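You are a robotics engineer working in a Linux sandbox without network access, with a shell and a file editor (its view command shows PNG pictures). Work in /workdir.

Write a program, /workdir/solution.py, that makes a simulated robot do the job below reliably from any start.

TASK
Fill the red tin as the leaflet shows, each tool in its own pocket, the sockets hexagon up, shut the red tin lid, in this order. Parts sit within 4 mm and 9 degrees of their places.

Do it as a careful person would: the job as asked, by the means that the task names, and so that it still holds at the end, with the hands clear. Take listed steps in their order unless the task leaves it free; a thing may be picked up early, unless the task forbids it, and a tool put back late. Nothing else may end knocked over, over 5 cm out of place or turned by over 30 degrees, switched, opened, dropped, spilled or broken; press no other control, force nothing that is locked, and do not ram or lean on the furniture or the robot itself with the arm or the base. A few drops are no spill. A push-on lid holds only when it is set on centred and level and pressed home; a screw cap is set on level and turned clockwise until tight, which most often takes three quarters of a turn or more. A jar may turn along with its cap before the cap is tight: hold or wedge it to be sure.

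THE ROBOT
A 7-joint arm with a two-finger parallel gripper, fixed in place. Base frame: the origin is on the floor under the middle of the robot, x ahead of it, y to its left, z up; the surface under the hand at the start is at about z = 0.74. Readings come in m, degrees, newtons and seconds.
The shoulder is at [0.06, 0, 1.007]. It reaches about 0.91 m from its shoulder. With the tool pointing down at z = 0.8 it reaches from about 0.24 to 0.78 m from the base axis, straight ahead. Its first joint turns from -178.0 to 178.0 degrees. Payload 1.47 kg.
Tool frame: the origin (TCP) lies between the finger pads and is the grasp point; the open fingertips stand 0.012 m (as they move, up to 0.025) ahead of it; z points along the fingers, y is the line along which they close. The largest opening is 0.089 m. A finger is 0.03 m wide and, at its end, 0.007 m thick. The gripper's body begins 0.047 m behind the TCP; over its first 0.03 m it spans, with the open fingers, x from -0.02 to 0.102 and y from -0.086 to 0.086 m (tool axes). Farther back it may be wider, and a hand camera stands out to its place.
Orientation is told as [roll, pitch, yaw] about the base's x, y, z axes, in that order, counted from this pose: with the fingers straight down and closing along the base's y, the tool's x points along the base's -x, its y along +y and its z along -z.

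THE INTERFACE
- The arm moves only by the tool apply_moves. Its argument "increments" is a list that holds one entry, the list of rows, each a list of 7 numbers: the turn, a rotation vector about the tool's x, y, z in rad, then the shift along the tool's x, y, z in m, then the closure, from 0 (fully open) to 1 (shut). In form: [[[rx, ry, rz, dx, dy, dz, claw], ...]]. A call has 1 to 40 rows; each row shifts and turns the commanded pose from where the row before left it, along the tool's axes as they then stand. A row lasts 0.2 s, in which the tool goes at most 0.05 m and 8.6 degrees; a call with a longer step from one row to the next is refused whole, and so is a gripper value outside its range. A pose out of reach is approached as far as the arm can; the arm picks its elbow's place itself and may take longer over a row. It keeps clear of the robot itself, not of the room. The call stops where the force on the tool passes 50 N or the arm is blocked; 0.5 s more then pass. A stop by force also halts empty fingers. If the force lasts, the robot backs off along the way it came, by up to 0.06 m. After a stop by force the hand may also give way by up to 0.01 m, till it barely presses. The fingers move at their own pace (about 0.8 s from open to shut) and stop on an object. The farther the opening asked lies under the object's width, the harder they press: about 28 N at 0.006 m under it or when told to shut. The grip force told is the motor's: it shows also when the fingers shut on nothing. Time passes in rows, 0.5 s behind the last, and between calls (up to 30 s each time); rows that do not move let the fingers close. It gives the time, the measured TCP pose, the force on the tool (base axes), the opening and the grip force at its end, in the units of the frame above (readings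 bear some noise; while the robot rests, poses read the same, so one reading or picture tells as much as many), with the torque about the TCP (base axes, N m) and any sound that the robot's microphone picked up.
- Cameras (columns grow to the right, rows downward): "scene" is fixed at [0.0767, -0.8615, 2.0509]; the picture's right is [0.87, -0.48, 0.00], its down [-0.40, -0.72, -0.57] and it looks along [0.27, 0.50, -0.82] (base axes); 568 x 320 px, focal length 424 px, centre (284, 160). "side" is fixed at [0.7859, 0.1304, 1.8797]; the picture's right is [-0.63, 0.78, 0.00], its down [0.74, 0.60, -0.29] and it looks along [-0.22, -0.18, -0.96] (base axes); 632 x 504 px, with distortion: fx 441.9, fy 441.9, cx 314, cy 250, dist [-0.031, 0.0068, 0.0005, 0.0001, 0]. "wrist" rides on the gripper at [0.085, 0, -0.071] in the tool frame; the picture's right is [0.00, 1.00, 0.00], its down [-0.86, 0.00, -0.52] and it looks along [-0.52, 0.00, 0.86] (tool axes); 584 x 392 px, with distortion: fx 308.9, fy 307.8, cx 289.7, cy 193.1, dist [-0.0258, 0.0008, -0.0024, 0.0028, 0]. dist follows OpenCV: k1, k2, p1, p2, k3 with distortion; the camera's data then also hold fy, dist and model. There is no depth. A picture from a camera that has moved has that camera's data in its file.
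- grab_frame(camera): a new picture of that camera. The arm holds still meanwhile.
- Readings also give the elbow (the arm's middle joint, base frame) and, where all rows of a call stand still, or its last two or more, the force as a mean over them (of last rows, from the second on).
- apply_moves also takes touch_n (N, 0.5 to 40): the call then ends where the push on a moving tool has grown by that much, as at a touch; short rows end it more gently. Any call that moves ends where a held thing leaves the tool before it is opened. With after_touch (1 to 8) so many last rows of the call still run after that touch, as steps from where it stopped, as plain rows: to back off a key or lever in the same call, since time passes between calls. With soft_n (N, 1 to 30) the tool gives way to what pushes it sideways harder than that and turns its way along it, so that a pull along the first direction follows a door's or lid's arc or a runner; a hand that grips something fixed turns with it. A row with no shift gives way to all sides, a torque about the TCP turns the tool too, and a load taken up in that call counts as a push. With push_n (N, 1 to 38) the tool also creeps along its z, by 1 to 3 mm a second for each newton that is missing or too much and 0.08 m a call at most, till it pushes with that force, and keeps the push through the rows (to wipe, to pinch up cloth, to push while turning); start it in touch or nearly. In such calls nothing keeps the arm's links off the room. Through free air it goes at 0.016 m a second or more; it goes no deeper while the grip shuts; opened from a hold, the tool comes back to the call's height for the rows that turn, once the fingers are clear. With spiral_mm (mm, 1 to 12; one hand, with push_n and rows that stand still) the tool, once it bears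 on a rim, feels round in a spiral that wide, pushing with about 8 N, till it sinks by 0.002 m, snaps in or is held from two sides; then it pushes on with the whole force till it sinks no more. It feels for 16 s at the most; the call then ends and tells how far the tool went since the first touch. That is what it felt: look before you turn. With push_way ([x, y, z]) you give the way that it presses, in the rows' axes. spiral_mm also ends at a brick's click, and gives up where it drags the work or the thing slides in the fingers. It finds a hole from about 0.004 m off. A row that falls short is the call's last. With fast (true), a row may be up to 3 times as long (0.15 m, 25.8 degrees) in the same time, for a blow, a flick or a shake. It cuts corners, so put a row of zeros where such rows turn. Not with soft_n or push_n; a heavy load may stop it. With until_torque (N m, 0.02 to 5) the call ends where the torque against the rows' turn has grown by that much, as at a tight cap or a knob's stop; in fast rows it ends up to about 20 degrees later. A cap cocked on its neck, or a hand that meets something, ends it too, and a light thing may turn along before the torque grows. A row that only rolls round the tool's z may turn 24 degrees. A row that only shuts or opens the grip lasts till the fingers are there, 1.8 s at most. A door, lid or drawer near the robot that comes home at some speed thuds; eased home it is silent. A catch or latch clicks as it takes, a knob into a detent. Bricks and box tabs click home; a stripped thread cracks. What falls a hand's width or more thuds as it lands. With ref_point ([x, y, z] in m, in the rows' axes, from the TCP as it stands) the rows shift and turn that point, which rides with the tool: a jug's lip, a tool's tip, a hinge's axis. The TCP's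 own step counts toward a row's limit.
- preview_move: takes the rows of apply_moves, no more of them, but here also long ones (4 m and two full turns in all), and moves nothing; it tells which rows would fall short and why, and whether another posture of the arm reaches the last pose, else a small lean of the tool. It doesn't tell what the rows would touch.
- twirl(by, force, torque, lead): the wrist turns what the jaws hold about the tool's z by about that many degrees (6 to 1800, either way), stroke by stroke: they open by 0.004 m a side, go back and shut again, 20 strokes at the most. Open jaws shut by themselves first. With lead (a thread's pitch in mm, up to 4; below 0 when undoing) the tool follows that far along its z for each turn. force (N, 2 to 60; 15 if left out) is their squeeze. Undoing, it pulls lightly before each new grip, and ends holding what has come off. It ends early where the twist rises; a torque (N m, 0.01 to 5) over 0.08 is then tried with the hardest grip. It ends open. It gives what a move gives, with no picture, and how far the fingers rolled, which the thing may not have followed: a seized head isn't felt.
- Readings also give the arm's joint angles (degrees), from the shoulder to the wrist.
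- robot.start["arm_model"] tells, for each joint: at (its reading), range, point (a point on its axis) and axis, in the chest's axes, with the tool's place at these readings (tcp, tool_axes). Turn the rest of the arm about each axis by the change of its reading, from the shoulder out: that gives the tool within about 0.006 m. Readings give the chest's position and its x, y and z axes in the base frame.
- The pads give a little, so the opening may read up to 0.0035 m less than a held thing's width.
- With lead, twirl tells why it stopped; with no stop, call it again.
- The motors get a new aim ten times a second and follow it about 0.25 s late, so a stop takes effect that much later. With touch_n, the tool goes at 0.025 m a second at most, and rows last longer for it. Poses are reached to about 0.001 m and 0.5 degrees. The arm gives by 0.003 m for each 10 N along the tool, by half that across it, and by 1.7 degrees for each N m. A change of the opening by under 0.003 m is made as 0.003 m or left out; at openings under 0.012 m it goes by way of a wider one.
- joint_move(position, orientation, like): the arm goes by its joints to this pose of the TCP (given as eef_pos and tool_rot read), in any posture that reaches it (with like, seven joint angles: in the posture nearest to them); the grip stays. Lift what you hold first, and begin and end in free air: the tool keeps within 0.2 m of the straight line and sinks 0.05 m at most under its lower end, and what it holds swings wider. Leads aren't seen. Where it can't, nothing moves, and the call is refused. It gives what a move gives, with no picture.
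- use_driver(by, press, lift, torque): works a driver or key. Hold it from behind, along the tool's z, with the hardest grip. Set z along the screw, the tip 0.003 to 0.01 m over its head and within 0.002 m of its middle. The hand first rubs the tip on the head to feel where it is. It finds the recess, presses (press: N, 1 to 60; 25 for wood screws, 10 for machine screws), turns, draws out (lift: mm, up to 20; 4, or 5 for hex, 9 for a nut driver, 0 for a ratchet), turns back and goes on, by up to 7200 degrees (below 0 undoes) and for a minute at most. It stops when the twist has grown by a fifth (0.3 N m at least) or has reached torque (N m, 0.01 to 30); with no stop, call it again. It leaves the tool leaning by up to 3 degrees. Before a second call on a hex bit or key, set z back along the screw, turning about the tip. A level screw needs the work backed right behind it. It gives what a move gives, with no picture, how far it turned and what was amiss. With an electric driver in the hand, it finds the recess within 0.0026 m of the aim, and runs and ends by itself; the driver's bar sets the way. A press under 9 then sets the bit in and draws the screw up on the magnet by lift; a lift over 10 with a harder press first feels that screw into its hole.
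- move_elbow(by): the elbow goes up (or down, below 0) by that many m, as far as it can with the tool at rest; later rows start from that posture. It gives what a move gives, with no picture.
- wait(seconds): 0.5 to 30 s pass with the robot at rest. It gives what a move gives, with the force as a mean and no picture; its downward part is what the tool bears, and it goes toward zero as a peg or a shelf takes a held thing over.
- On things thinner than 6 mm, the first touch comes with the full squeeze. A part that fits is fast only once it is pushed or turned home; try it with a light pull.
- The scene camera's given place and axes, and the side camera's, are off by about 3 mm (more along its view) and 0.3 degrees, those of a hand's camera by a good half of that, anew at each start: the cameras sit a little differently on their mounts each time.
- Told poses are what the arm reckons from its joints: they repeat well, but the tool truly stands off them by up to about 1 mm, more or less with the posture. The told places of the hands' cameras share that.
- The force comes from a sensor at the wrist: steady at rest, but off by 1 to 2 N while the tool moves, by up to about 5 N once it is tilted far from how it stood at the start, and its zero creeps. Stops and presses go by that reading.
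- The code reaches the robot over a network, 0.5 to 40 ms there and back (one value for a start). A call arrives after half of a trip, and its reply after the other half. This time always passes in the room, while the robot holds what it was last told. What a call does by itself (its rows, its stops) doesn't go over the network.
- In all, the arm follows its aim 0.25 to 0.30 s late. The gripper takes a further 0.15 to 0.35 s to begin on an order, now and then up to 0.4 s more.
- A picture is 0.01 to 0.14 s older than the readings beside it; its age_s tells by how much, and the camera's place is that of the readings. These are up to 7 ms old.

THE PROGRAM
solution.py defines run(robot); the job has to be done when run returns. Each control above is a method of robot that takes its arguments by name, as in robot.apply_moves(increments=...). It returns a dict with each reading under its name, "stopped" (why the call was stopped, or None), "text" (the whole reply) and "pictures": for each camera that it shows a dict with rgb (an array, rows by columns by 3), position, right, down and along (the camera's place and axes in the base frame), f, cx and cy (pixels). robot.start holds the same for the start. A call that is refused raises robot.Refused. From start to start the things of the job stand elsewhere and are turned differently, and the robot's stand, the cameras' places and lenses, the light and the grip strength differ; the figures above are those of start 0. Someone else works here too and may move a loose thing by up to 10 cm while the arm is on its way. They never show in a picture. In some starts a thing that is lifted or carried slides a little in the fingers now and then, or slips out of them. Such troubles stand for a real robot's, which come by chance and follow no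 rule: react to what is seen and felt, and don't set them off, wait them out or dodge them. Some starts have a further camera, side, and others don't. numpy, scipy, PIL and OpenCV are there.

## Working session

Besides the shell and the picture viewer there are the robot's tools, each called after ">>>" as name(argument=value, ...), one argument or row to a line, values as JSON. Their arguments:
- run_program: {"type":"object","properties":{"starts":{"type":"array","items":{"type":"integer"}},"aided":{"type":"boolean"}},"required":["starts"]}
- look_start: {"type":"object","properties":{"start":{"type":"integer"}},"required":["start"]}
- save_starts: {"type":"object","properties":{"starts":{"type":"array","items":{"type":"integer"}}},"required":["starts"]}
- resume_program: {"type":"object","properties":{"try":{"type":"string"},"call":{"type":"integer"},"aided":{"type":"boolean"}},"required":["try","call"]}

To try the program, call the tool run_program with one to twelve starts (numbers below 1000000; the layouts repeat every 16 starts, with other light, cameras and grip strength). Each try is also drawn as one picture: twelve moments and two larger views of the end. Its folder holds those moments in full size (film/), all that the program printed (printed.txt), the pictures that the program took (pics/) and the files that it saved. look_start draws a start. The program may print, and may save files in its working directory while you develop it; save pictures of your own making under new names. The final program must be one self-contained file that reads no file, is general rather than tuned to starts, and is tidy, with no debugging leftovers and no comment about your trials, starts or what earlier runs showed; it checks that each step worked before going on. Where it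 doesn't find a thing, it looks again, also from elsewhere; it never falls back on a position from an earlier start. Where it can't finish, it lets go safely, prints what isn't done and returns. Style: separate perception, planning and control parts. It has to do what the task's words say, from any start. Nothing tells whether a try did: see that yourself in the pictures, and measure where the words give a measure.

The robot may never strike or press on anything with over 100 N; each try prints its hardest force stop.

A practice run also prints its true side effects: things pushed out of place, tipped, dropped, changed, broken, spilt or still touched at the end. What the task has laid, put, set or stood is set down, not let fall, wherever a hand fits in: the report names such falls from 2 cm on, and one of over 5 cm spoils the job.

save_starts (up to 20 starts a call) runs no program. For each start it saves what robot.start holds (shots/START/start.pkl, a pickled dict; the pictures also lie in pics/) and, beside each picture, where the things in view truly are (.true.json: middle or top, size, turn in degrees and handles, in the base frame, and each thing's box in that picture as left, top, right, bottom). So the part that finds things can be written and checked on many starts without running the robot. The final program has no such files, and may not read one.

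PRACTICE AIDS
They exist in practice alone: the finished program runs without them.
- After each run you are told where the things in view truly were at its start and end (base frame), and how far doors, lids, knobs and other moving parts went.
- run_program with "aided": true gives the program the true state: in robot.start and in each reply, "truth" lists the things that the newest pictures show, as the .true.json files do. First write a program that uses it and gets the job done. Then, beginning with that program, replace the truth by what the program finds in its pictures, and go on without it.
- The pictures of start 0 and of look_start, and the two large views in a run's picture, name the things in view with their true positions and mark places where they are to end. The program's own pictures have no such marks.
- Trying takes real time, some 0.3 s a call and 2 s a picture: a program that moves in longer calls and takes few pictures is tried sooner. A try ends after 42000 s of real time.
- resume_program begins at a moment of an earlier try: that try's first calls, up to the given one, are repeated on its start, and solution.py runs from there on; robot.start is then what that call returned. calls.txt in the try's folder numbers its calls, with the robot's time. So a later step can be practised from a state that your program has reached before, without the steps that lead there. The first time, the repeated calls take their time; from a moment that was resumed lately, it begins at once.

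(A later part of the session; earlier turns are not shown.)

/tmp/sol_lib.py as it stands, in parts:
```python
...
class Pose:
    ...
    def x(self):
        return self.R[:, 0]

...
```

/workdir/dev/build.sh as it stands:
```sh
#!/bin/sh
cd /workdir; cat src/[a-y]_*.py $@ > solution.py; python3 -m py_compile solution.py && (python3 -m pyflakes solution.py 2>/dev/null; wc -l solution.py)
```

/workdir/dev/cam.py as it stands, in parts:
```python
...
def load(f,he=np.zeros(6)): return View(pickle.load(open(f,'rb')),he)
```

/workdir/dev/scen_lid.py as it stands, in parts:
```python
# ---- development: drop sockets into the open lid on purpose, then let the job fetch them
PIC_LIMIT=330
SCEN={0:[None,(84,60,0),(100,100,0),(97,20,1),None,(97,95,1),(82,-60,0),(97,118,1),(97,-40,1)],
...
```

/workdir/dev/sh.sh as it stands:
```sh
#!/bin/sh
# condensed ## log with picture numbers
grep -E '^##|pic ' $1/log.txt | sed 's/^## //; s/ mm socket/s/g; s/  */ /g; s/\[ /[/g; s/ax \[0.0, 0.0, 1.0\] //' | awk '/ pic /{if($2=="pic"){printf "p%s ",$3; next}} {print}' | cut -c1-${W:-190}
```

>>> run_program(
  starts=[160,164,166,162],
  aided=true,
)

```text
start 160: the program ran to its end; ended at 1708 s after 874 calls; force stops 0; side effects: none; picture: runs/033_start160/film.png
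truly, at the start (base frame, m): twenty-two millimetre chrome socket middle [0.747, 0.106, 0.767], turned -126.0 degrees; nineteen millimetre chrome socket middle [0.411, -0.107, 0.755], turned -107.0 degrees; seventeen millimetre chrome socket middle [0.51, -0.003, 0.767], turned -30.0 degrees; fifteen millimetre chrome socket middle [0.628, -0.056, 0.767], turned 8.0 degrees; fourteen millimetre chrome socket middle [0.452, 0.172, 0.755], turned -54.0 degrees; thirteen millimetre chrome socket middle [0.519, 0.152, 0.749], turned -180.0 degrees; twelve millimetre chrome socket middle [0.659, 0.023, 0.767], turned -32.0 degrees; eleven millimetre chrome socket middle [0.726, -0.052, 0.767], turned -166.0 degrees; ten millimetre chrome socket middle [0.474, 0.043, 0.767], turned -7.0 degrees; red cross bit middle [0.692, -0.017, 0.769], turned -90.0 degrees; yellow hex bit middle [0.692, 0.103, 0.769], turned -90.0 degrees; green star bit middle [0.692, 0.013, 0.769], turned -90.0 degrees; blue flat bit middle [0.692, -0.047, 0.769], turned -90.0 degrees; orange square bit middle [0.692, 0.043, 0.769], turned -90.0 degrees; white triangle bit middle [0.692, 0.073, 0.769], turned -90.0 degrees; large knurled ratchet middle [0.581, -0.432, 0.771], turned 0.0 degrees
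truly, at the end (base frame, m): twenty-two millimetre chrome socket middle [0.614, -0.112, 0.772], turned -144.0 degrees; nineteen millimetre chrome socket middle [0.614, -0.15, 0.772], turned -107.0 degrees; seventeen millimetre chrome socket middle [0.614, -0.185, 0.772], turned -28.0 degrees; fifteen millimetre chrome socket middle [0.613, -0.217, 0.772], turned 8.0 degrees; fourteen millimetre chrome socket middle [0.613, -0.248, 0.772], turned -69.0 degrees; thirteen millimetre chrome socket middle [0.613, -0.276, 0.772], turned 148.0 degrees; twelve millimetre chrome socket middle [0.613, -0.304, 0.772], turned -121.0 degrees; eleven millimetre chrome socket middle [0.613, -0.332, 0.772], turned 147.0 degrees; ten millimetre chrome socket middle [0.613, -0.359, 0.772], turned -2.0 degrees; large knurled ratchet middle [0.581, -0.432, 0.771], turned 0.0 degrees; small knurled ratchet middle [0.569, -0.484, 0.772], turned 0.0 degrees; long chrome extension middle [0.427, -0.466, 0.747], turned -89.0 degrees; short chrome extension middle [0.495, -0.6, 0.756], turned 54.0 degrees; red tin lid middle [0.555, -0.232, 0.791], turned to -0.0 degrees (shut 0.0, open 130.0); red tin middle [0.555, -0.232, 0.762], turned -90.0 degrees; grey work board middle [0.617, -0.232, 0.752], turned -90.0 degrees
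truly, parts that move: red tin lid turns from 0 (shut) to 130 (open) degrees: 130 at the start, -0 to 130 on the way, -0 at the end

start 164: the program ran to its end; ended at 1200 s after 625 calls; force stops 0; side effects: none; picture: runs/033_start164/film.png
truly, at the start (base frame, m): twenty-two millimetre chrome socket middle [0.782, 0.086, 0.767], turned -90.0 degrees; nineteen millimetre chrome socket middle [0.575, 0.209, 0.753], turned 179.0 degrees; seventeen millimetre chrome socket middle [0.493, 0.058, 0.755], turned 153.0 degrees; fifteen millimetre chrome socket middle [0.776, -0.011, 0.767], turned -169.0 degrees; fourteen millimetre chrome socket middle [0.499, 0.226, 0.755], turned 171.0 degrees; thirteen millimetre chrome socket middle [0.475, 0.144, 0.755], turned -125.0 degrees; twelve millimetre chrome socket middle [0.659, 0.048, 0.767], turned 79.0 degrees; eleven millimetre chrome socket middle [0.616, -0.004, 0.767], turned -103.0 degrees; ten millimetre chrome socket middle [0.509, 0.123, 0.767], turned 6.0 degrees; red cross bit middle [0.742, 0.033, 0.769], turned -90.0 degrees; yellow hex bit middle [0.742, 0.153, 0.769], turned -90.0 degrees; green star bit middle [0.742, 0.063, 0.769], turned -90.0 degrees; blue flat bit middle [0.742, 0.003, 0.769], turned -90.0 degrees; orange square bit middle [0.742, 0.093, 0.769], turned -90.0 degrees; white triangle bit middle [0.742, 0.123, 0.769], turned -90.0 degrees; large knurled ratchet middle [0.631, -0.382, 0.771], turned 0.0 degrees
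truly, at the end (base frame, m): twenty-two millimetre chrome socket middle [0.663, -0.062, 0.772], turned -45.0 degrees; nineteen millimetre chrome socket middle [0.663, -0.1, 0.772], turned 155.0 degrees; seventeen millimetre chrome socket middle [0.663, -0.134, 0.772], turned 153.0 degrees; fifteen millimetre chrome socket middle [0.663, -0.166, 0.772], turned 127.0 degrees; fourteen millimetre chrome socket middle [0.663, -0.196, 0.772], turned 171.0 degrees; thirteen millimetre chrome socket middle [0.664, -0.226, 0.772], turned -129.0 degrees; twelve millimetre chrome socket middle [0.664, -0.254, 0.772], turned 79.0 degrees; eleven millimetre chrome socket middle [0.663, -0.281, 0.772], turned -103.0 degrees; ten millimetre chrome socket middle [0.663, -0.308, 0.772], turned 6.0 degrees; large knurled ratchet middle [0.631, -0.382, 0.771], turned 0.0 degrees; small knurled ratchet middle [0.619, -0.434, 0.772], turned 0.0 degrees; long chrome extension middle [0.432, -0.432, 0.747], turned 116.0 degrees; short chrome extension middle [0.534, -0.576, 0.747], turned 21.0 degrees; red tin lid middle [0.605, -0.181, 0.791], turned to -0.0 degrees (shut 0.0, open 130.0); red tin middle [0.605, -0.181, 0.762], turned -90.0 degrees; grey work board middle [0.667, -0.182, 0.752], turned -90.0 degrees
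truly, parts that move: red tin lid turns from 0 (shut) to 130 (open) degrees: 130 at the start, -0 to 130 on the way, -0 at the end

start 166: the program ran to its end; ended at 1447 s after 749 calls; force stops 0; side effects: none; picture: runs/033_start166/film.png
truly, at the start (base frame, m): twenty-two millimetre chrome socket middle [0.748, 0.286, 0.767], turned 51.0 degrees; nineteen millimetre chrome socket middle [0.533, 0.232, 0.767], turned -72.0 degrees; seventeen millimetre chrome socket middle [0.42, 0.168, 0.755], turned -32.0 degrees; fifteen millimetre chrome socket middle [0.594, 0.168, 0.767], turned -82.0 degrees; fourteen millimetre chrome socket middle [0.471, 0.301, 0.767], turned 33.0 degrees; thirteen millimetre chrome socket middle [0.52, 0.344, 0.755], turned -50.0 degrees; twelve millimetre chrome socket middle [0.658, 0.201, 0.767], turned 88.0 degrees; eleven millimetre chrome socket middle [0.731, 0.182, 0.767], turned 117.0 degrees; ten millimetre chrome socket middle [0.434, 0.258, 0.755], turned 83.0 degrees; red cross bit middle [0.692, 0.183, 0.769], turned -90.0 degrees; yellow hex bit middle [0.692, 0.303, 0.769], turned -90.0 degrees; green star bit middle [0.692, 0.213, 0.769], turned -90.0 degrees; blue flat bit middle [0.692, 0.153, 0.769], turned -90.0 degrees; orange square bit middle [0.692, 0.243, 0.769], turned -90.0 degrees; white triangle bit middle [0.692, 0.273, 0.769], turned -90.0 degrees; large knurled ratchet middle [0.581, -0.232, 0.771], turned 0.0 degrees
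truly, at the end (base frame, m): twenty-two millimetre chrome socket middle [0.612, 0.088, 0.772], turned 65.0 degrees; nineteen millimetre chrome socket middle [0.612, 0.05, 0.772], turned -72.0 degrees; seventeen millimetre chrome socket middle [0.613, 0.016, 0.772], turned -32.0 degrees; fifteen millimetre chrome socket middle [0.613, -0.017, 0.772], turned -82.0 degrees; fourteen millimetre chrome socket middle [0.613, -0.047, 0.772], turned 33.0 degrees; thirteen millimetre chrome socket middle [0.612, -0.077, 0.772], turned -50.0 degrees; twelve millimetre chrome socket middle [0.613, -0.104, 0.772], turned 42.0 degrees; eleven millimetre chrome socket middle [0.613, -0.132, 0.772], turned 117.0 degrees; ten millimetre chrome socket middle [0.612, -0.158, 0.772], turned 83.0 degrees; large knurled ratchet middle [0.581, -0.232, 0.771], turned 0.0 degrees; small knurled ratchet middle [0.569, -0.284, 0.772], turned 0.0 degrees; long chrome extension middle [0.567, -0.326, 0.765], turned 0.0 degrees; short chrome extension middle [0.403, -0.336, 0.747], turned -107.0 degrees; red tin lid middle [0.554, -0.032, 0.791], turned to -0.0 degrees (shut 0.0, open 130.0); red tin middle [0.555, -0.032, 0.762], turned -90.0 degrees; grey work board middle [0.617, -0.032, 0.752], turned -90.0 degrees
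truly, parts that move: red tin lid turns from 0 (shut) to 130 (open) degrees: 130 at the start, -0 to 130 on the way, -0 at the end

start 162: the program ran to its end; ended at 1028 s after 530 calls; force stops 0; side effects: none; picture: runs/033_start162/film.png
truly, at the start (base frame, m): twenty-two millimetre chrome socket middle [0.631, 0.206, 0.767], turned -59.0 degrees; nineteen millimetre chrome socket middle [0.525, 0.125, 0.767], turned -113.0 degrees; seventeen millimetre chrome socket middle [0.591, 0.13, 0.767], turned 104.0 degrees; fifteen millimetre chrome socket middle [0.648, 0.114, 0.767], turned -88.0 degrees; fourteen millimetre chrome socket middle [0.531, 0.224, 0.767], turned -4.0 degrees; thirteen millimetre chrome socket middle [0.473, 0.092, 0.755], turned -111.0 degrees; twelve millimetre chrome socket middle [0.621, 0.307, 0.749], turned 1.0 degrees; eleven millimetre chrome socket middle [0.704, 0.097, 0.767], turned -13.0 degrees; ten millimetre chrome socket middle [0.492, 0.314, 0.755], turned -153.0 degrees; red cross bit middle [0.742, 0.133, 0.769], turned -90.0 degrees; yellow hex bit middle [0.742, 0.253, 0.769], turned -90.0 degrees; green star bit middle [0.742, 0.163, 0.769], turned -90.0 degrees; blue flat bit middle [0.742, 0.103, 0.769], turned -90.0 degrees; orange square bit middle [0.742, 0.193, 0.769], turned -90.0 degrees; white triangle bit middle [0.742, 0.223, 0.769], turned -90.0 degrees; large knurled ratchet middle [0.631, -0.282, 0.771], turned 0.0 degrees
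truly, at the end (base frame, m): twenty-two millimetre chrome socket middle [0.663, 0.038, 0.772], turned -60.0 degrees; nineteen millimetre chrome socket middle [0.663, 0.0, 0.772], turned -114.0 degrees; seventeen millimetre chrome socket middle [0.663, -0.035, 0.772], turned 104.0 degrees; fifteen millimetre chrome socket middle [0.662, -0.067, 0.772], turned -88.0 degrees; fourteen millimetre chrome socket middle [0.663, -0.097, 0.772], turned -4.0 degrees; thirteen millimetre chrome socket middle [0.663, -0.126, 0.772], turned -111.0 degrees; twelve millimetre chrome socket middle [0.663, -0.155, 0.772], turned 156.0 degrees; eleven millimetre chrome socket middle [0.663, -0.182, 0.772], turned 18.0 degrees; ten millimetre chrome socket middle [0.662, -0.208, 0.772], turned -154.0 degrees; large knurled ratchet middle [0.631, -0.282, 0.771], turned 0.0 degrees; small knurled ratchet middle [0.619, -0.334, 0.772], turned 0.0 degrees; long chrome extension middle [0.617, -0.376, 0.765], turned 0.0 degrees; short chrome extension middle [0.57, -0.491, 0.747], turned -38.0 degrees; red tin lid middle [0.604, -0.082, 0.791], turned to -0.0 degrees (shut 0.0, open 130.0); red tin middle [0.605, -0.082, 0.762], turned -90.0 degrees; grey work board middle [0.667, -0.082, 0.752], turned -90.0 degrees
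truly, parts that move: red tin lid turns from 0 (shut) to 130 (open) degrees: 130 at the start, -0 to 130 on the way, -0 at the end
```

```bash
cd /workdir && for s in 160 164 166 162; do echo == $s; W=110 dev/sh.sh runs/033_start$s | sed 's/^\(p[0-9]* \)\(p[0-9]* \)*/\1/' | awk '/turn_lid 80/{f=1} f' | grep 'SCEN\|turn_lid\|survey\|SETB\|NOPLAN\|VIA\|NOTH\|END' | head -28; done; grep -h 'soft_n' runs/033_start16[06]/log.txt | cut -c1-130 | head -8
```

```text
== 160
turn_lid 80.0 True 
SCENARIO 10s 166 146.5 [0. 0. 1.]
SCENARIO 15s 172 100 [0. 0. 1.]
turn_lid 130.0 True 
SCENARIO set
p74 survey 18 loose, 19 missing, rough: large rat[26 -
p125 survey 18 loose, 19 missing, rough:
turn_lid 80.0 True 
plan_step VIA 15s pick [-105. -10. 0.] place [-105. -10. 0.] w 21.5 o 33.5 goal [70. 200. -2.3] 
plan_step VIA 10s pick [135. 0. 0.] place [90. 0. 0.] w 16.3 o 28.3 goal [10. 200. -2.3] 
turn_lid 130.0 True 
p158 survey 20 loose, 19 missing, rough:
plan_step VIA 11s pick [-91. -31. -0.] place [-75. 60. 0.] w 17.1 o 29.1 goal [-30. 440. -14.3] 
SETBACK 10mmsocke the arm fell short of its way (stopped in row 6: the held thing left the tool; the commanded
p244 survey 12 loose, 11 missing, rough:
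SCENARIO seated 9
turn_lid 4.0 True 
END 874 calls 268 pics 1707.8 s
== 164
turn_lid 80.0 True 
SCENARIO 15s 195 100 [0. 0. 1.]
SCENARIO 22s 168 146.5 [0. 0. 1.]
turn_lid 130.0 True 
SCENARIO set
p56 survey 20 loose, 19 missing, rough: large rat[26 -
plan_step VIA 19s pick [-91. -30. -0.] place [-75. 60. -0.] w 26.2 o 38.2 goal [-30. 440. -14.3] 
plan_step NOPLAN 22s [166.8 146.5 -2.3] | true 22s e [-0.1 -0.2 -0.6] yaw -45.0 tilt 0 (7s)
turn_lid 80.0 True 
p93 SETBACK 22mmsocke there is no clear way for the arm call 287 pic 93 ['go', 'look_at', 'look_closely', 'stu
SETBACK 22mmsocke there is no clear way for the arm call 289 pic 93 ['go', 'look_at', 'look_closely', 'study']
p94 SETBACK 22mmsocke there is no clear way for the arm call 293 pic 94 ['go', 'look_at', 'look_closely', 'stu
plan_step VIA 15s pick [-76. -10. 7.] place [-105. -10. 0.] w 21.5 o 30.5 goal [30. 280. -2.3] (42s)
plan_step VIA 22s pick [-135. 10. 0.] place [-135. 10. 0.] w 29.8 o 41.8 goal [-10. 240. -2.3] 
turn_lid 130.0 True (5s)
SETBACK 13mmsocke the tool is no longer where it was seen call 502 pic 130 ['pick_up', 'carry_out', 'move_on',
p131 study 3 views NOTHING at [-130.4 325.7 -14.3] 
SCENARIO seated 9
turn_lid 4.0 True 
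END 625 calls 152 pics 1199.8 s
== 166
turn_lid 80.0 True 
SCENARIO 11s 175 80 [0. 0. 1.]
SCENARIO 12s 165 125 [0. 0. 1.]
turn_lid 130.0 True 
SCENARIO set
p55 survey 18 loose, 19 missing, rough: large rat[25 -
p105 survey 18 loose, 19 missing, rough:
turn_lid 80.0 True 
p131 SETBACK 22mmsocke there is no clear way for the arm call 394 pic 131 ['go', 'look_at', 'look_closely', 's
plan_step VIA 12s pick [120. 0. 0.] place [120. 0. 0.] w 17.9 o 29.9 goal [30. 280. -2.3] (5s)
plan_step VIA 12s pick [-135. 0. 0.] place [-135. 0. 0.] w 17.9 o 29.9 goal [-10. 320. -2.3] (5s)
turn_lid 130.0 True 
p138 survey 19 loose, 19 missing, rough:
SCENARIO seated 9
turn_lid 4.0 True 
END 749 calls 218 pics 1446.6 s
== 162
turn_lid 80.0 True 
SCENARIO 10s 200 80 None
SCENARIO 11s 185 130 [0. 0. 1.]
turn_lid 130.0 True 
SCENARIO set
p55 survey 19 loose, 19 missing, rough: large rat[26 -
plan_step VIA 11s pick [91. 1. 0.] place [-90. 0. 0.] w 17.0 o 29.0 goal [-130. 460. -20.8] 
plan_step VIA 11s pick [89. -39. 0.] place [150. 52. 0.] w 17.1 o 29.1 goal [-170. 420. -14.3] 
plan_step NOPLAN 11s [184. 129.9 -2.3] | true 11s e [0.6 -0.2 -0.4] yaw 17.0 tilt 0 (5s)
turn_lid 80.0 True 
plan_step VIA 11s pick [150. 10. 0.] place [150. 10. 0.] w 17.1 o 29.1 goal [10. 260. -2.3] (4s)
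turn_lid 130.0 True 
SCENARIO seated 9
turn_lid 4.0 True 
END 530 calls 134 pics 1027.8 s
165 apply 22 {'soft_n': 5} t 333.1 [0.6134, -0.2333, 0.9599] [-0.1, 24.4, 179.5] F [1.0, -2.4, -1.5] w 0.0338 20.9 [-56, 13, 33, 1
211 apply 22 {'soft_n': 5} t 417.2 [0.7517, -0.2337, 0.9224] [-0.1, 24.1, 179.9] F [3.0, -0.6, 3.1] w 0.0334 21.1 [-7, 40, -19, 77
383 apply 22 {'soft_n': 5} t 756.1 [0.6144, -0.2334, 0.9601] [-0.1, 24.1, 179.8] F [0.8, 0.3, -2.4] w 0.0338 20.3 [-46, 12, 22, 11
450 apply 22 {'soft_n': 5} t 889.5 [0.7499, -0.2335, 0.9221] [0.3, 23.9, -179.8] F [0.6, -2.4, 3.0] w 0.0338 20.7 [-8, 40, -18, 77
847 apply 22 {'soft_n': 5} t 1656.6 [0.6132, -0.233, 0.9599] [0.0, 24.2, 179.9] F [0.2, 1.0, -2.8] w 0.0338 20.8 [-58, 14, 35, 112
860 apply 32 {'soft_n': 5} t 1680.0 [0.4599, -0.2326, 0.8085] [0.1, 1.9, 179.9] F [3.8, 1.6, 0.0] w 0.0338 21.1 [-61, 14, 31, 131,
128 apply 22 {'soft_n': 5} t 277.2 [0.6132, -0.0314, 0.9597] [-0.3, 24.7, -178.7] F [1.5, 0.6, -1.7] w 0.034 28.8 [-38, 2, 34, 125
171 apply 22 {'soft_n': 5} t 365.7 [0.7495, -0.0314, 0.9219] [-0.3, 23.8, -179.5] F [2.4, -0.4, 2.5] w 0.034 28.1 [6, 30, -11, 92,
```

```bash
cd /workdir && rm -rf src_033 && cp -r src src_033 && sed -i 's/^PIC_LIMIT=330/PIC_LIMIT=420/' dev/scen_lid.py && dev/build.sh dev/spy.py dev/scen_lid.py; rm -f runs/033*/*.pkl
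```

```text
2240 solution.py
```

>>> run_program(
  starts=[153,154],
  aided=true,
)

```text
start 153: the program ran to its end; ended at 1349 s after 695 calls; force stops 0; side effects: none; picture: runs/034_start153/film.png
truly, at the start (base frame, m): twenty-two millimetre chrome socket middle [0.726, 0.247, 0.755], turned 123.0 degrees; nineteen millimetre chrome socket middle [0.534, 0.144, 0.767], turned -84.0 degrees; seventeen millimetre chrome socket middle [0.559, 0.193, 0.767], turned -90.0 degrees; fifteen millimetre chrome socket middle [0.626, 0.039, 0.767], turned -102.0 degrees; fourteen millimetre chrome socket middle [0.458, 0.249, 0.755], turned 169.0 degrees; thirteen millimetre chrome socket middle [0.411, 0.107, 0.755], turned -35.0 degrees; twelve millimetre chrome socket middle [0.583, 0.237, 0.755], turned 147.0 degrees; eleven millimetre chrome socket middle [0.661, 0.084, 0.767], turned -19.0 degrees; ten millimetre chrome socket middle [0.463, 0.286, 0.755], turned -146.0 degrees; red cross bit middle [0.692, 0.083, 0.769], turned -90.0 degrees; yellow hex bit middle [0.692, 0.203, 0.769], turned -90.0 degrees; green star bit middle [0.692, 0.113, 0.769], turned -90.0 degrees; blue flat bit middle [0.692, 0.053, 0.769], turned -90.0 degrees; orange square bit middle [0.692, 0.143, 0.769], turned -90.0 degrees; white triangle bit middle [0.692, 0.173, 0.769], turned -90.0 degrees; large knurled ratchet middle [0.581, -0.332, 0.771], turned 0.0 degrees
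truly, at the end (base frame, m): twenty-two millimetre chrome socket middle [0.613, -0.011, 0.772], turned 122.0 degrees; nineteen millimetre chrome socket middle [0.614, -0.05, 0.772], turned -79.0 degrees; seventeen millimetre chrome socket middle [0.614, -0.084, 0.772], turned 13.0 degrees; fifteen millimetre chrome socket middle [0.614, -0.117, 0.772], turned -102.0 degrees; fourteen millimetre chrome socket middle [0.613, -0.147, 0.772], turned 169.0 degrees; thirteen millimetre chrome socket middle [0.613, -0.176, 0.772], turned -36.0 degrees; twelve millimetre chrome socket middle [0.614, -0.204, 0.772], turned 144.0 degrees; eleven millimetre chrome socket middle [0.614, -0.232, 0.772], turned -19.0 degrees; ten millimetre chrome socket middle [0.614, -0.259, 0.772], turned -161.0 degrees; large knurled ratchet middle [0.581, -0.332, 0.771], turned 0.0 degrees; small knurled ratchet middle [0.569, -0.384, 0.772], turned 0.0 degrees; long chrome extension middle [0.567, -0.426, 0.765], turned 0.0 degrees; short chrome extension middle [0.443, -0.455, 0.747], turned -86.0 degrees; red tin lid middle [0.703, -0.132, 0.822], turned to 130.0 degrees (shut 0.0, open 130.0); red tin middle [0.555, -0.132, 0.762], turned -90.0 degrees; grey work board middle [0.617, -0.132, 0.752], turned -90.0 degrees
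truly, parts that move: red tin lid turns from 0 (shut) to 130 (open) degrees: 130 at the start, 130 to 130 on the way, 130 at the end
Not in the tin: red bit, yellow bit, green bit, blue bit, orange bit, white bit, large ratchet, small ratchet, long extension, short extension
The lid is not shut.

start 154: the program ran to its end; ended at 1541 s after 850 calls; force stops 0; side effects: none; picture: runs/034_start154/film.png
truly, at the start (base frame, m): twenty-two millimetre chrome socket middle [0.782, 0.161, 0.767], turned 140.0 degrees; nineteen millimetre chrome socket middle [0.508, 0.071, 0.767], turned 72.0 degrees; seventeen millimetre chrome socket middle [0.609, 0.193, 0.767], turned -90.0 degrees; fifteen millimetre chrome socket middle [0.786, 0.077, 0.767], turned -44.0 degrees; fourteen millimetre chrome socket middle [0.547, 0.241, 0.755], turned 107.0 degrees; thirteen millimetre chrome socket middle [0.597, 0.043, 0.767], turned 118.0 degrees; twelve millimetre chrome socket middle [0.707, 0.165, 0.767], turned 88.0 degrees; eleven millimetre chrome socket middle [0.62, 0.084, 0.767], turned 5.0 degrees; ten millimetre chrome socket middle [0.476, 0.133, 0.755], turned -29.0 degrees; red cross bit middle [0.742, 0.083, 0.769], turned -90.0 degrees; yellow hex bit middle [0.742, 0.203, 0.769], turned -90.0 degrees; green star bit middle [0.742, 0.113, 0.769], turned -90.0 degrees; blue flat bit middle [0.742, 0.053, 0.769], turned -90.0 degrees; orange square bit middle [0.742, 0.143, 0.769], turned -90.0 degrees; white triangle bit middle [0.742, 0.173, 0.769], turned -90.0 degrees; large knurled ratchet middle [0.631, -0.332, 0.771], turned 0.0 degrees
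truly, at the end (base frame, m): twenty-two millimetre chrome socket middle [0.663, -0.012, 0.772], turned 170.0 degrees; nineteen millimetre chrome socket middle [0.663, -0.05, 0.772], turned -159.0 degrees; seventeen millimetre chrome socket middle [0.663, -0.085, 0.772], turned 80.0 degrees; fifteen millimetre chrome socket middle [0.664, -0.117, 0.772], turned -74.0 degrees; fourteen millimetre chrome socket middle [0.663, -0.148, 0.772], turned 107.0 degrees; thirteen millimetre chrome socket middle [0.663, -0.176, 0.772], turned 118.0 degrees; twelve millimetre chrome socket middle [0.664, -0.205, 0.772], turned 100.0 degrees; eleven millimetre chrome socket middle [0.676, -0.032, 0.786], turned 95.0 degrees; ten millimetre chrome socket middle [0.476, 0.133, 0.755], turned -29.0 degrees; red cross bit middle [0.742, 0.083, 0.769], turned -90.0 degrees; yellow hex bit middle [0.742, 0.203, 0.769], turned -90.0 degrees; green star bit middle [0.742, 0.113, 0.769], turned -90.0 degrees; blue flat bit middle [0.742, 0.053, 0.769], turned -90.0 degrees; orange square bit middle [0.742, 0.143, 0.769], turned -90.0 degrees; white triangle bit middle [0.742, 0.173, 0.769], turned -90.0 degrees; large knurled ratchet middle [0.631, -0.332, 0.771], turned 0.0 degrees
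truly, parts that move: red tin lid turns from 0 (shut) to 130 (open) degrees: 130 at the start, 78.9 to 130 on the way, 78.9 at the end
Stopped: the arm fell short of its way (out of reach)
Not in the tin: 11 mm socket, 10 mm socket, red bit, yellow bit, green bit, blue bit, orange bit, white bit, large ratchet, small ratchet, long extension, short extension
The lid is not shut.
```

```bash
cd /workdir && for s in 153 154; do echo == $s; W=150 dev/sh.sh runs/034_start$s | sed 's/^\(p[0-9]* \)\(p[0-9]* \)*/\1/' | grep 'SCEN\|lid\|survey\|SETB\|NOPLAN\|VIA\|NOTH\|END\|DRAG' | tail -26; done; tail -32 runs/034_start154/log.txt | cut -c1-210
```

```text
== 153
p7 survey 19 loose, 19 missing, rough: large rat[26 -200]; long exte[12 -295]; small rat[14 -252
SETBACK 19mmsocke the arm fell short of its way (stopped in row 6: the held thing left the tool; the commanded pose is now the measured one) call 140 
p54 survey 18 loose, 18 missing, rough: large rat[25 -200]; long exte[12 -295]; small rat[14 -
SCENARIO 17s (100, 100, 0)
p98 survey 17 loose, 17 missing, rough: large rat[25 -200]; long exte[12 -295]; s
plan_step VIA 15s pick [-180. 20. 0.] place [105. 60. 0.] w 21.5 o 33.5 goal [50. 220. -2.3] 
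SETBACK 15mmsocke there is no clear way for the arm call 372 pic 125 ['go', 'fill', 'run', 'run']
SETBACK 13mmsocke there is no clear way for the arm call 434 pic 137 ['go', 'fill', 'run', 'run']
SCENARIO 12s (82, -60, 0)
p146 survey 13 loose, 13 missing, rough: large rat[25 -200]; long exte[12 -295];
plan_step VIA 22s pick [-71. -0. -1.] place [-180. 0. 0.] w 30.0 o 42.0 goal [-150. -80. -14.4] 
plan_step VIA 11s pick [-93. -38. -0.] place [-120. 52. 0.] w 17.1 o 29.1 goal [-150. -160. -14.3] 
SETBACK 11mmsocke there is no clear way for the arm call 614 pic 178 ['go', 'fill', 'run', 'run']
SETBACK 10mmsocke there is no clear way for the arm call 656 pic 186 ['go', 'fill', 'run', 'run']
END 695 calls 193 pics 1348.5 s
== 154
p7 survey 19 loose, 19 missing, rough: large rat[26 -199]; long exte[13 -294]; small rat[14 -252
p25 study 3 views NOTHING at [-97. 203.3 -2.3] 
p49 survey 19 loose, 19 missing, rough: large rat[26 -199]; long exte[13 -294]; small rat[14 -
SETBACK 22mmsocke there is no clear way for the arm call 167 pic 67 ['go', 'fill', 'run', 'run']
SCENARIO 19s (100, -20, 0)
p76 survey 18 loose, 18 missing, rough: large rat[26 -199]; long exte[13 -294]; small rat[14 -
plan_step VIA 19s pick [180. 20. -0.] place [-150. -30. 0.] w 26.2 o 38.2 goal [-150. -20. -14.3] 
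SCENARIO 17s (83, 90, 0)
p104 survey 17 loose, 17 missing, rough: large rat[26 -199]; long exte[13 -294];
plan_step VIA 19s pick [180. 20. -0.] place [-105. -30. 0.] w 26.2 o 38.2 goal [-50. 220. -2.3] 
SETBACK 14mmsocke there is no clear way for the arm call 444 pic 138 ['go', 'fill', 'run', 'run']
SCENARIO 12s (100, 60, 0)
p151 survey 12 loose, 13 missing, rough: large rat[26 -199]; long exte[13 -294];
SETBACK 12mmsocke there is no clear way for the arm call 549 pic 165 ['go', 'look_at', 'look_closely', 'study']
p197 survey 13 loose, 13 missing, rough: 11 mm soc[93 59] (7s)
plan_step VIA 11s pick [180. 20. -0.] place [180. -30. 0.] w 17.1 o 29.1 goal [-50. 200. -2.3] 
SCENARIO 11s (84, 100, 0)
p225 survey 12 loose, 12 missing, rough: 11 mm soc[67 98] (7s)
p243 survey 12 loose, 12 missing, rough: (7s)
p258 lid_angle 130.0 
swing_lid None 
p259 lid_angle 80.0 
p260 lid_angle 80.0 
swing_lid None 
SETBACK 11mmsocke the arm fell short of its way (out of reach) call 849 pic 265 ['travel', 'go', 'see_lid', 'turn_lid']
END 850 calls 265 pics 1540.7 s
## lid_angle 80.0 
825 apply 14  t 1499.3 [0.7243, -0.2976, 0.9041] [0.2, 10.2, 135.2] F [0.1, -0.9, 0.7] w 0.0885 0.1 [-16, 52, -13, 54, 7, 66, 19]  
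826 pic 260 11mmsocke_other
827 apply 12  t 1502.4 [0.7917, -0.2022, 0.9085] [0.4, 20.0, 135.2] F [0.0, -0.8, 1.0] w 0.0885 0.0 [-4, 53, -16, 54, 2, 57, 32]  
828 pic 261 11mmsocke_other
829 apply 6  t 1504.3 [0.8325, -0.1037, 0.8925] [0.4, 20.0, 150.2] F [-0.2, -0.9, 0.8] w 0.0885 0.2 [-1, 60, -12, 44, 2, 58, 24]  
830 pic 262 11mmsocke_other
831 apply 10  t 1507.0 [0.7553, 0.0477, 0.9261] [0.3, 10.3, 105.1] F [0.5, -0.5, 0.1] w 0.0885 0.0 [16, 54, -19, 46, 5, 80, 78]  
832 pic 263 11mmsocke_other
833 apply 10  t 1509.7 [0.7745, 0.0851, 0.8769] [-0.1, 50.1, 119.8] F [0.2, -0.8, 1.0] w 0.0885 0.1 [41, 56, -37, 70, -24, 53, 95]  
834 pic 264 11mmsocke_other
835 move_ 0 {'by': 0.2} t 1512.8 [0.7747, 0.0856, 0.8774] [-0.2, 50.1, 119.8] F [0.1, -0.9, 0.6] w 0.0885 0.0 [29, 52, -16, 69, -44, 59, 103]  {'out of reach, approached as far as the arm can': 'row 1'}
836 apply 19  t 1517.2 [0.5059, -0.1316, 1.0707] [0.2, 25.1, -179.9] F [0.0, -0.7, 1.0] w 0.0885 0.1 [18, -25, -33, 129, -10, 48, -10]  
837 pic 265 11mmsocke_other
## lid_angle 80.0 
838 move_ 0 {'by': 0.2} t 1519.1 [0.5058, -0.1318, 1.0705] [0.2, 25.1, -179.9] F [-0.1, -1.1, 0.9] w 0.0885 0.2 [5, -22, -21, 129, -2, 48, -16]  {'out of reach, approached as far as the arm can': 'row 1'}
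839 apply 1  t 1519.9 [0.5058, -0.1317, 1.0707] [0.2, 25.1, -179.9] F [0.2, -1.0, 0.9] w 0.0885 0.1 [5, -22, -21, 129, -2, 48, -16]  
840 apply 1  t 1521.5 [0.5058, -0.1317, 1.0707] [0.2, 25.1, -179.9] F [0.1, -0.9, 0.8] w 0.044 0.0 [5, -22, -21, 129, -2, 48, -16]  
841 apply 7  t 1523.4 [0.6575, -0.1314, 0.9895] [-0.1, 23.8, -180.0] F [-0.2, -1.0, 0.7] w 0.044 0.1 [8, 12, -23, 108, 16, 39, -25]  
842 apply 8 {'touch_n': 4} t 1525.6 [0.6618, -0.1316, 0.961] [-0.1, 23.8, 180.0] F [0.1, -0.8, 1.0] w 0.044 0.1 [7, 15, -22, 109, 19, 35, -27]  
843 apply 1  t 1526.8 [0.6616, -0.1316, 0.9608] [0.0, 23.8, 180.0] F [0.1, -0.5, 0.9] w 0.0339 27.6 [7, 15, -22, 109, 19, 35, -26]  
844 apply 22 {'soft_n': 5} t 1531.7 [0.799, -0.1315, 0.9217] [0.6, 23.3, 179.6] F [1.8, 0.0, 4.3] w 0.0339 27.8 [0, 45, -18, 70, 22, 45, -22]  
845 apply 1  t 1533.1 [0.7981, -0.1325, 0.9194] [0.6, 23.3, 179.6] F [0.4, -1.1, 1.0] w 0.0437 0.1 [0, 45, -18, 70, 22, 45, -22]  
846 apply 5  t 1534.7 [0.818, -0.1317, 0.9423] [0.6, 23.4, 179.6] F [-0.3, -0.8, 0.6] w 0.0437 0.0 [-1, 49, -18, 59, 21, 52, -19]  
## swing_lid None 
847 apply 1  t 1535.4 [0.8179, -0.1317, 0.942] [0.6, 23.3, 179.6] F [-0.3, -0.8, 0.7] w 0.0437 0.1 [-1, 49, -18, 59, 21, 52, -19]  
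848 apply 1  t 1537.0 [0.8179, -0.1317, 0.9421] [0.6, 23.3, 179.6] F [-0.3, -0.9, 0.6] w 0.0888 0.1 [-1, 49, -18, 59, 21, 52, -19]  
849 apply 12  t 1540.0 [0.506, -0.1259, 1.0713] [0.9, 24.4, 179.7] F [0.1, -1.2, 0.7] w 0.0888 0.1 [5, -22, -20, 129, -3, 48, -14]  
## SETBACK 11mmsocke the arm fell short of its way (out of reach) call 849 pic 265 ['travel', 'go', 'see_lid', 'turn_lid']
850 apply 1  t 1540.7 [0.5061, -0.1259, 1.0714] [0.8, 24.4, 179.7] F [0.2, -1.1, 0.6] w 0.0888 0.1 [5, -22, -20, 129, -3, 48, -14]  
## CPU 182
## END 850 calls 265 pics 1540.7 s
```

View /workdir/runs/034_start154/film.png

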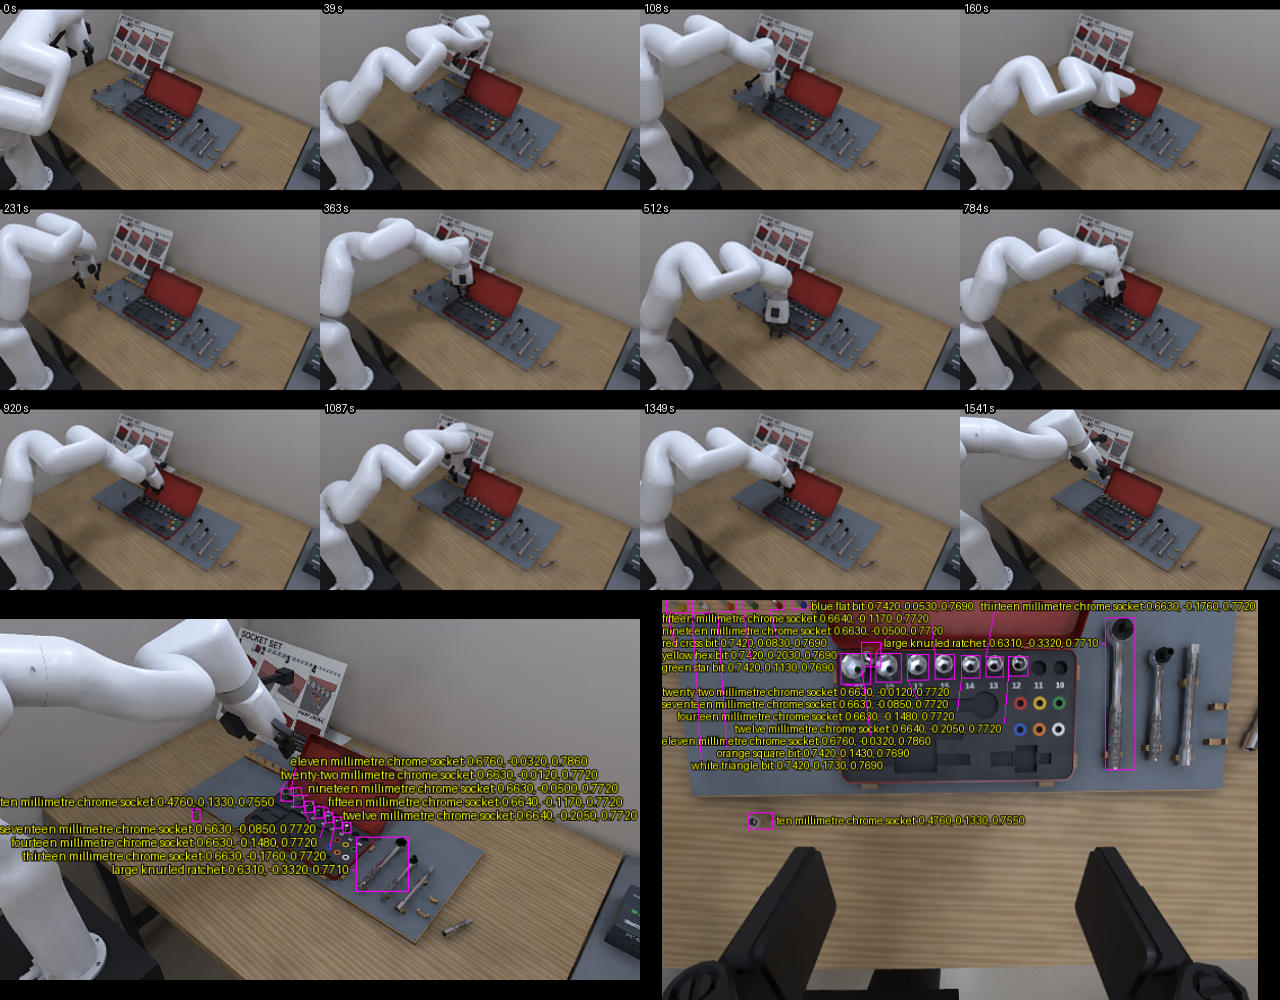

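```bash
cd /workdir && grep -n -A22 'pic 258' runs/034_start154/log.txt | cut -c1-170; tail -4 runs/034_start154/calls.txt | cut -c1-300
```

```text
916:811 pic 258 11mmsocke_other
917-## lid_angle 130.0 
918-812 move_ 0 {'by': 0.2} t 1473.6 [0.5048, -0.1314, 1.0669] [-0.3, 25.0, -180.0] F [-0.2, -1.0, 0.8] w 0.0888 0.1 [-8, -21, -10, 130, 6, 47, -22]  {'out of reach, appr
919-813 apply 1  t 1474.3 [0.5051, -0.1313, 1.0672] [-0.3, 25.0, -180.0] F [-0.3, -1.0, 0.8] w 0.0888 0.0 [-8, -21, -10, 130, 6, 47, -21]  
920-814 apply 1  t 1475.9 [0.505, -0.1313, 1.0672] [-0.3, 25.0, -180.0] F [-0.2, -0.9, 0.8] w 0.0445 0.0 [-8, -21, -10, 130, 6, 47, -21]  
921-815 apply 12  t 1478.9 [0.8175, -0.1331, 0.9436] [-0.1, 23.9, 179.9] F [0.0, -1.1, 1.1] w 0.0445 0.2 [-7, 48, -8, 60, 13, 50, -17]  
922-816 apply 8 {'touch_n': 4} t 1481.0 [0.798, -0.1318, 0.9192] [-0.1, 23.9, 179.9] F [0.4, -1.0, 0.7] w 0.0445 0.0 [-6, 43, -7, 71, 14, 43, -19]  
923-817 apply 1  t 1483.0 [0.7986, -0.1318, 0.9194] [-0.1, 23.9, 180.0] F [0.3, 0.2, 1.1] w 0.0339 27.9 [-6, 43, -7, 71, 14, 43, -19]  
924-818 apply 22 {'soft_n': 5} t 1488.0 [0.6625, -0.132, 0.9597] [0.1, 25.3, 178.0] F [0.9, -1.8, -1.8] w 0.0339 27.8 [-5, 13, -9, 111, 13, 32, -21]  
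925-819 apply 1  t 1489.3 [0.6624, -0.1319, 0.9607] [0.1, 25.3, 178.0] F [0.2, -1.2, 0.6] w 0.0445 0.1 [-5, 13, -9, 111, 13, 32, -21]  
926-820 apply 5  t 1490.9 [0.6577, -0.1316, 0.9899] [0.1, 25.3, 178.0] F [0.2, -0.9, 0.6] w 0.0445 0.1 [-5, 10, -9, 110, 11, 36, -19]  
927-## swing_lid None 
928-821 apply 1  t 1491.6 [0.6577, -0.1316, 0.9898] [0.1, 25.3, 178.0] F [0.4, -0.9, 0.5] w 0.0445 0.0 [-5, 10, -9, 110, 11, 36, -19]  
929-822 apply 1  t 1493.0 [0.6577, -0.1316, 0.9898] [0.1, 25.3, 178.0] F [0.3, -1.0, 0.6] w 0.0885 0.2 [-5, 10, -9, 110, 11, 36, -19]  
930-823 apply 7  t 1495.0 [0.5043, -0.1313, 1.0697] [0.3, 24.8, -179.8] F [0.0, -0.7, 0.9] w 0.0885 0.1 [-7, -21, -11, 129, 4, 48, -20]  
931-824 pic 259 11mmsocke_other
932-## lid_angle 80.0 
933-825 apply 14  t 1499.3 [0.7243, -0.2976, 0.9041] [0.2, 10.2, 135.2] F [0.1, -0.9, 0.7] w 0.0885 0.1 [-16, 52, -13, 54, 7, 66, 19]  
934-826 pic 260 11mmsocke_other
935-827 apply 12  t 1502.4 [0.7917, -0.2022, 0.9085] [0.4, 20.0, 135.2] F [0.0, -0.8, 1.0] w 0.0885 0.0 [-4, 53, -16, 54, 2, 57, 32]  
936-828 pic 261 11mmsocke_other
937-829 apply 6  t 1504.3 [0.8325, -0.1037, 0.8925] [0.4, 20.0, 150.2] F [-0.2, -0.9, 0.8] w 0.0885 0.2 [-1, 60, -12, 44, 2, 58, 24]  
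938-830 pic 262 11mmsocke_other
847 1535.4 s apply_moves
848 1537.0 s apply_moves
849 1540.0 s apply_moves
850 1540.7 s apply_moves
```

```bash
cd /workdir && ls runs/034_start154/film | tail -8; python3 - <<'EOF'
import glob,cv2,numpy as np,pickle
d='/workdir/runs/034_start154'
f=sorted(glob.glob(d+'/film/*'))
a=[cv2.imread(x) for x in f[-4:]]
print([x.shape for x in a])
p=[pickle.load(open(glob.glob(d+'/%d_*.pkl'%n)[0],'rb'))['rgb'][...,::-1] for n in (258,265)]
R=lambda x:cv2.resize(x,(584,392))
cv2.imwrite('/tmp/o.png',np.vstack([np.hstack([R(a[0]),R(a[1])]),np.hstack([R(a[2]),R(a[3])]),np.hstack([R(p[0]),R(p[1])])]))
EOF
```

```text
04_231s.png
05_363s.png
06_512s.png
07_784s.png
08_920s.png
09_1087s.png
10_1349s.png
11_1541s.png
[(400, 640, 3), (400, 640, 3), (400, 640, 3), (400, 640, 3)]
```

View /tmp/o.png

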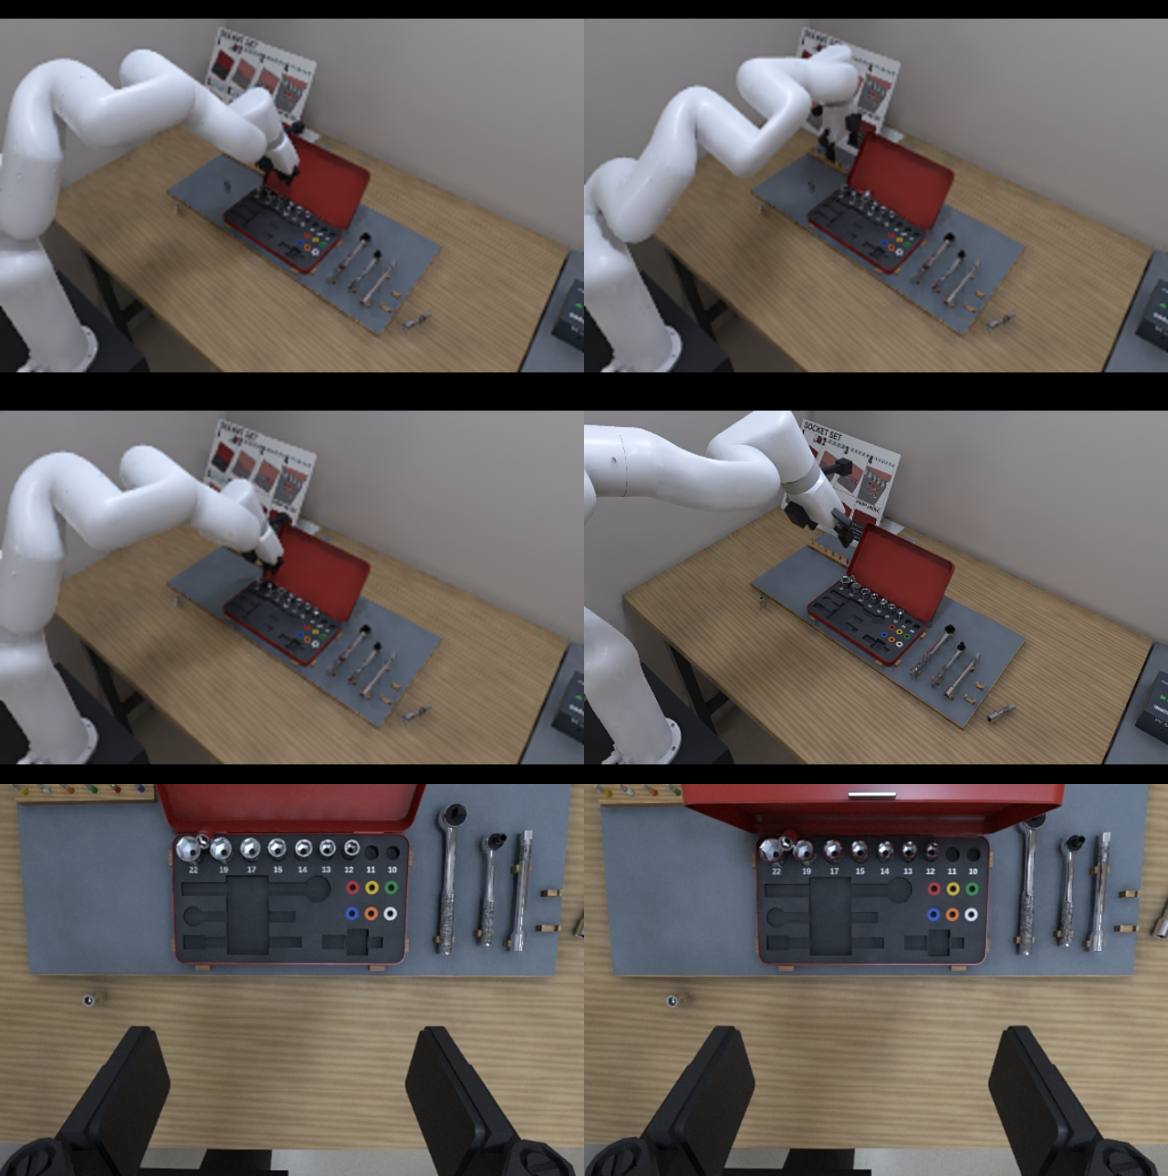

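```bash
cd /workdir && W=200 dev/sh.sh runs/034_start154 | sed 's/^\(p[0-9]* \)\(p[0-9]* \)*/\1/' | awk '/SCENARIO 11s/{f=1} f' | head -14; grep -h -A5 soft_n runs/0{28,29,31}*/log.txt | grep -v '^--' | grep -v '##' | awk '/soft_n/{n=0} {n++} n==1' | sed 's/.*\] \[\([^]]*\)\] F.*/\1/' | tr -d , | awk '{p=($2>12)?24:2; e=sqrt($1^2+($2-p)^2+(180-($3<0?-$3:$3))^2); printf "%.1f ",e}'; echo; grep -h -B1 'lid_angle' runs/0{28,29,31}*/log.txt | grep -c pic
```

```text
SCENARIO 11s (84, 100, 0)
p225 survey 12 loose, 12 missing, rough: 11 mm soc[67 98] (7s)
p240 study 3 views red bit [69. 98.7 15. ] | true 11s e [-2.2 -1.1 -2. ] yaw 95.0 tilt 36 
p243 survey 12 loose, 12 missing, rough: (7s)
p258 lid_angle 130.0 
swing_lid None 
p259 lid_angle 80.0 
p260 lid_angle 80.0 
swing_lid None 
SETBACK 11mmsocke the arm fell short of its way (out of reach) call 849 pic 265 ['travel', 'go', 'see_lid', 'turn_lid']
CPU 182
END 850 calls 265 pics 1540.7 s
1.2 0.4 0.5 0.2 0.5 0.4 0.1 0.6 1.5 0.7 1.1 0.5 2.6 0.6 1.2 0.7 0.2 0.3 1.6 0.5 0.4 0.5 0.6 0.3 1.8 1.1 0.3 0.6 0.7 0.3 2.1 0.5 0.2 0.3 1.9 0.6 1.4 0.8 2.5 1.3 0.2 0.0 
63
```

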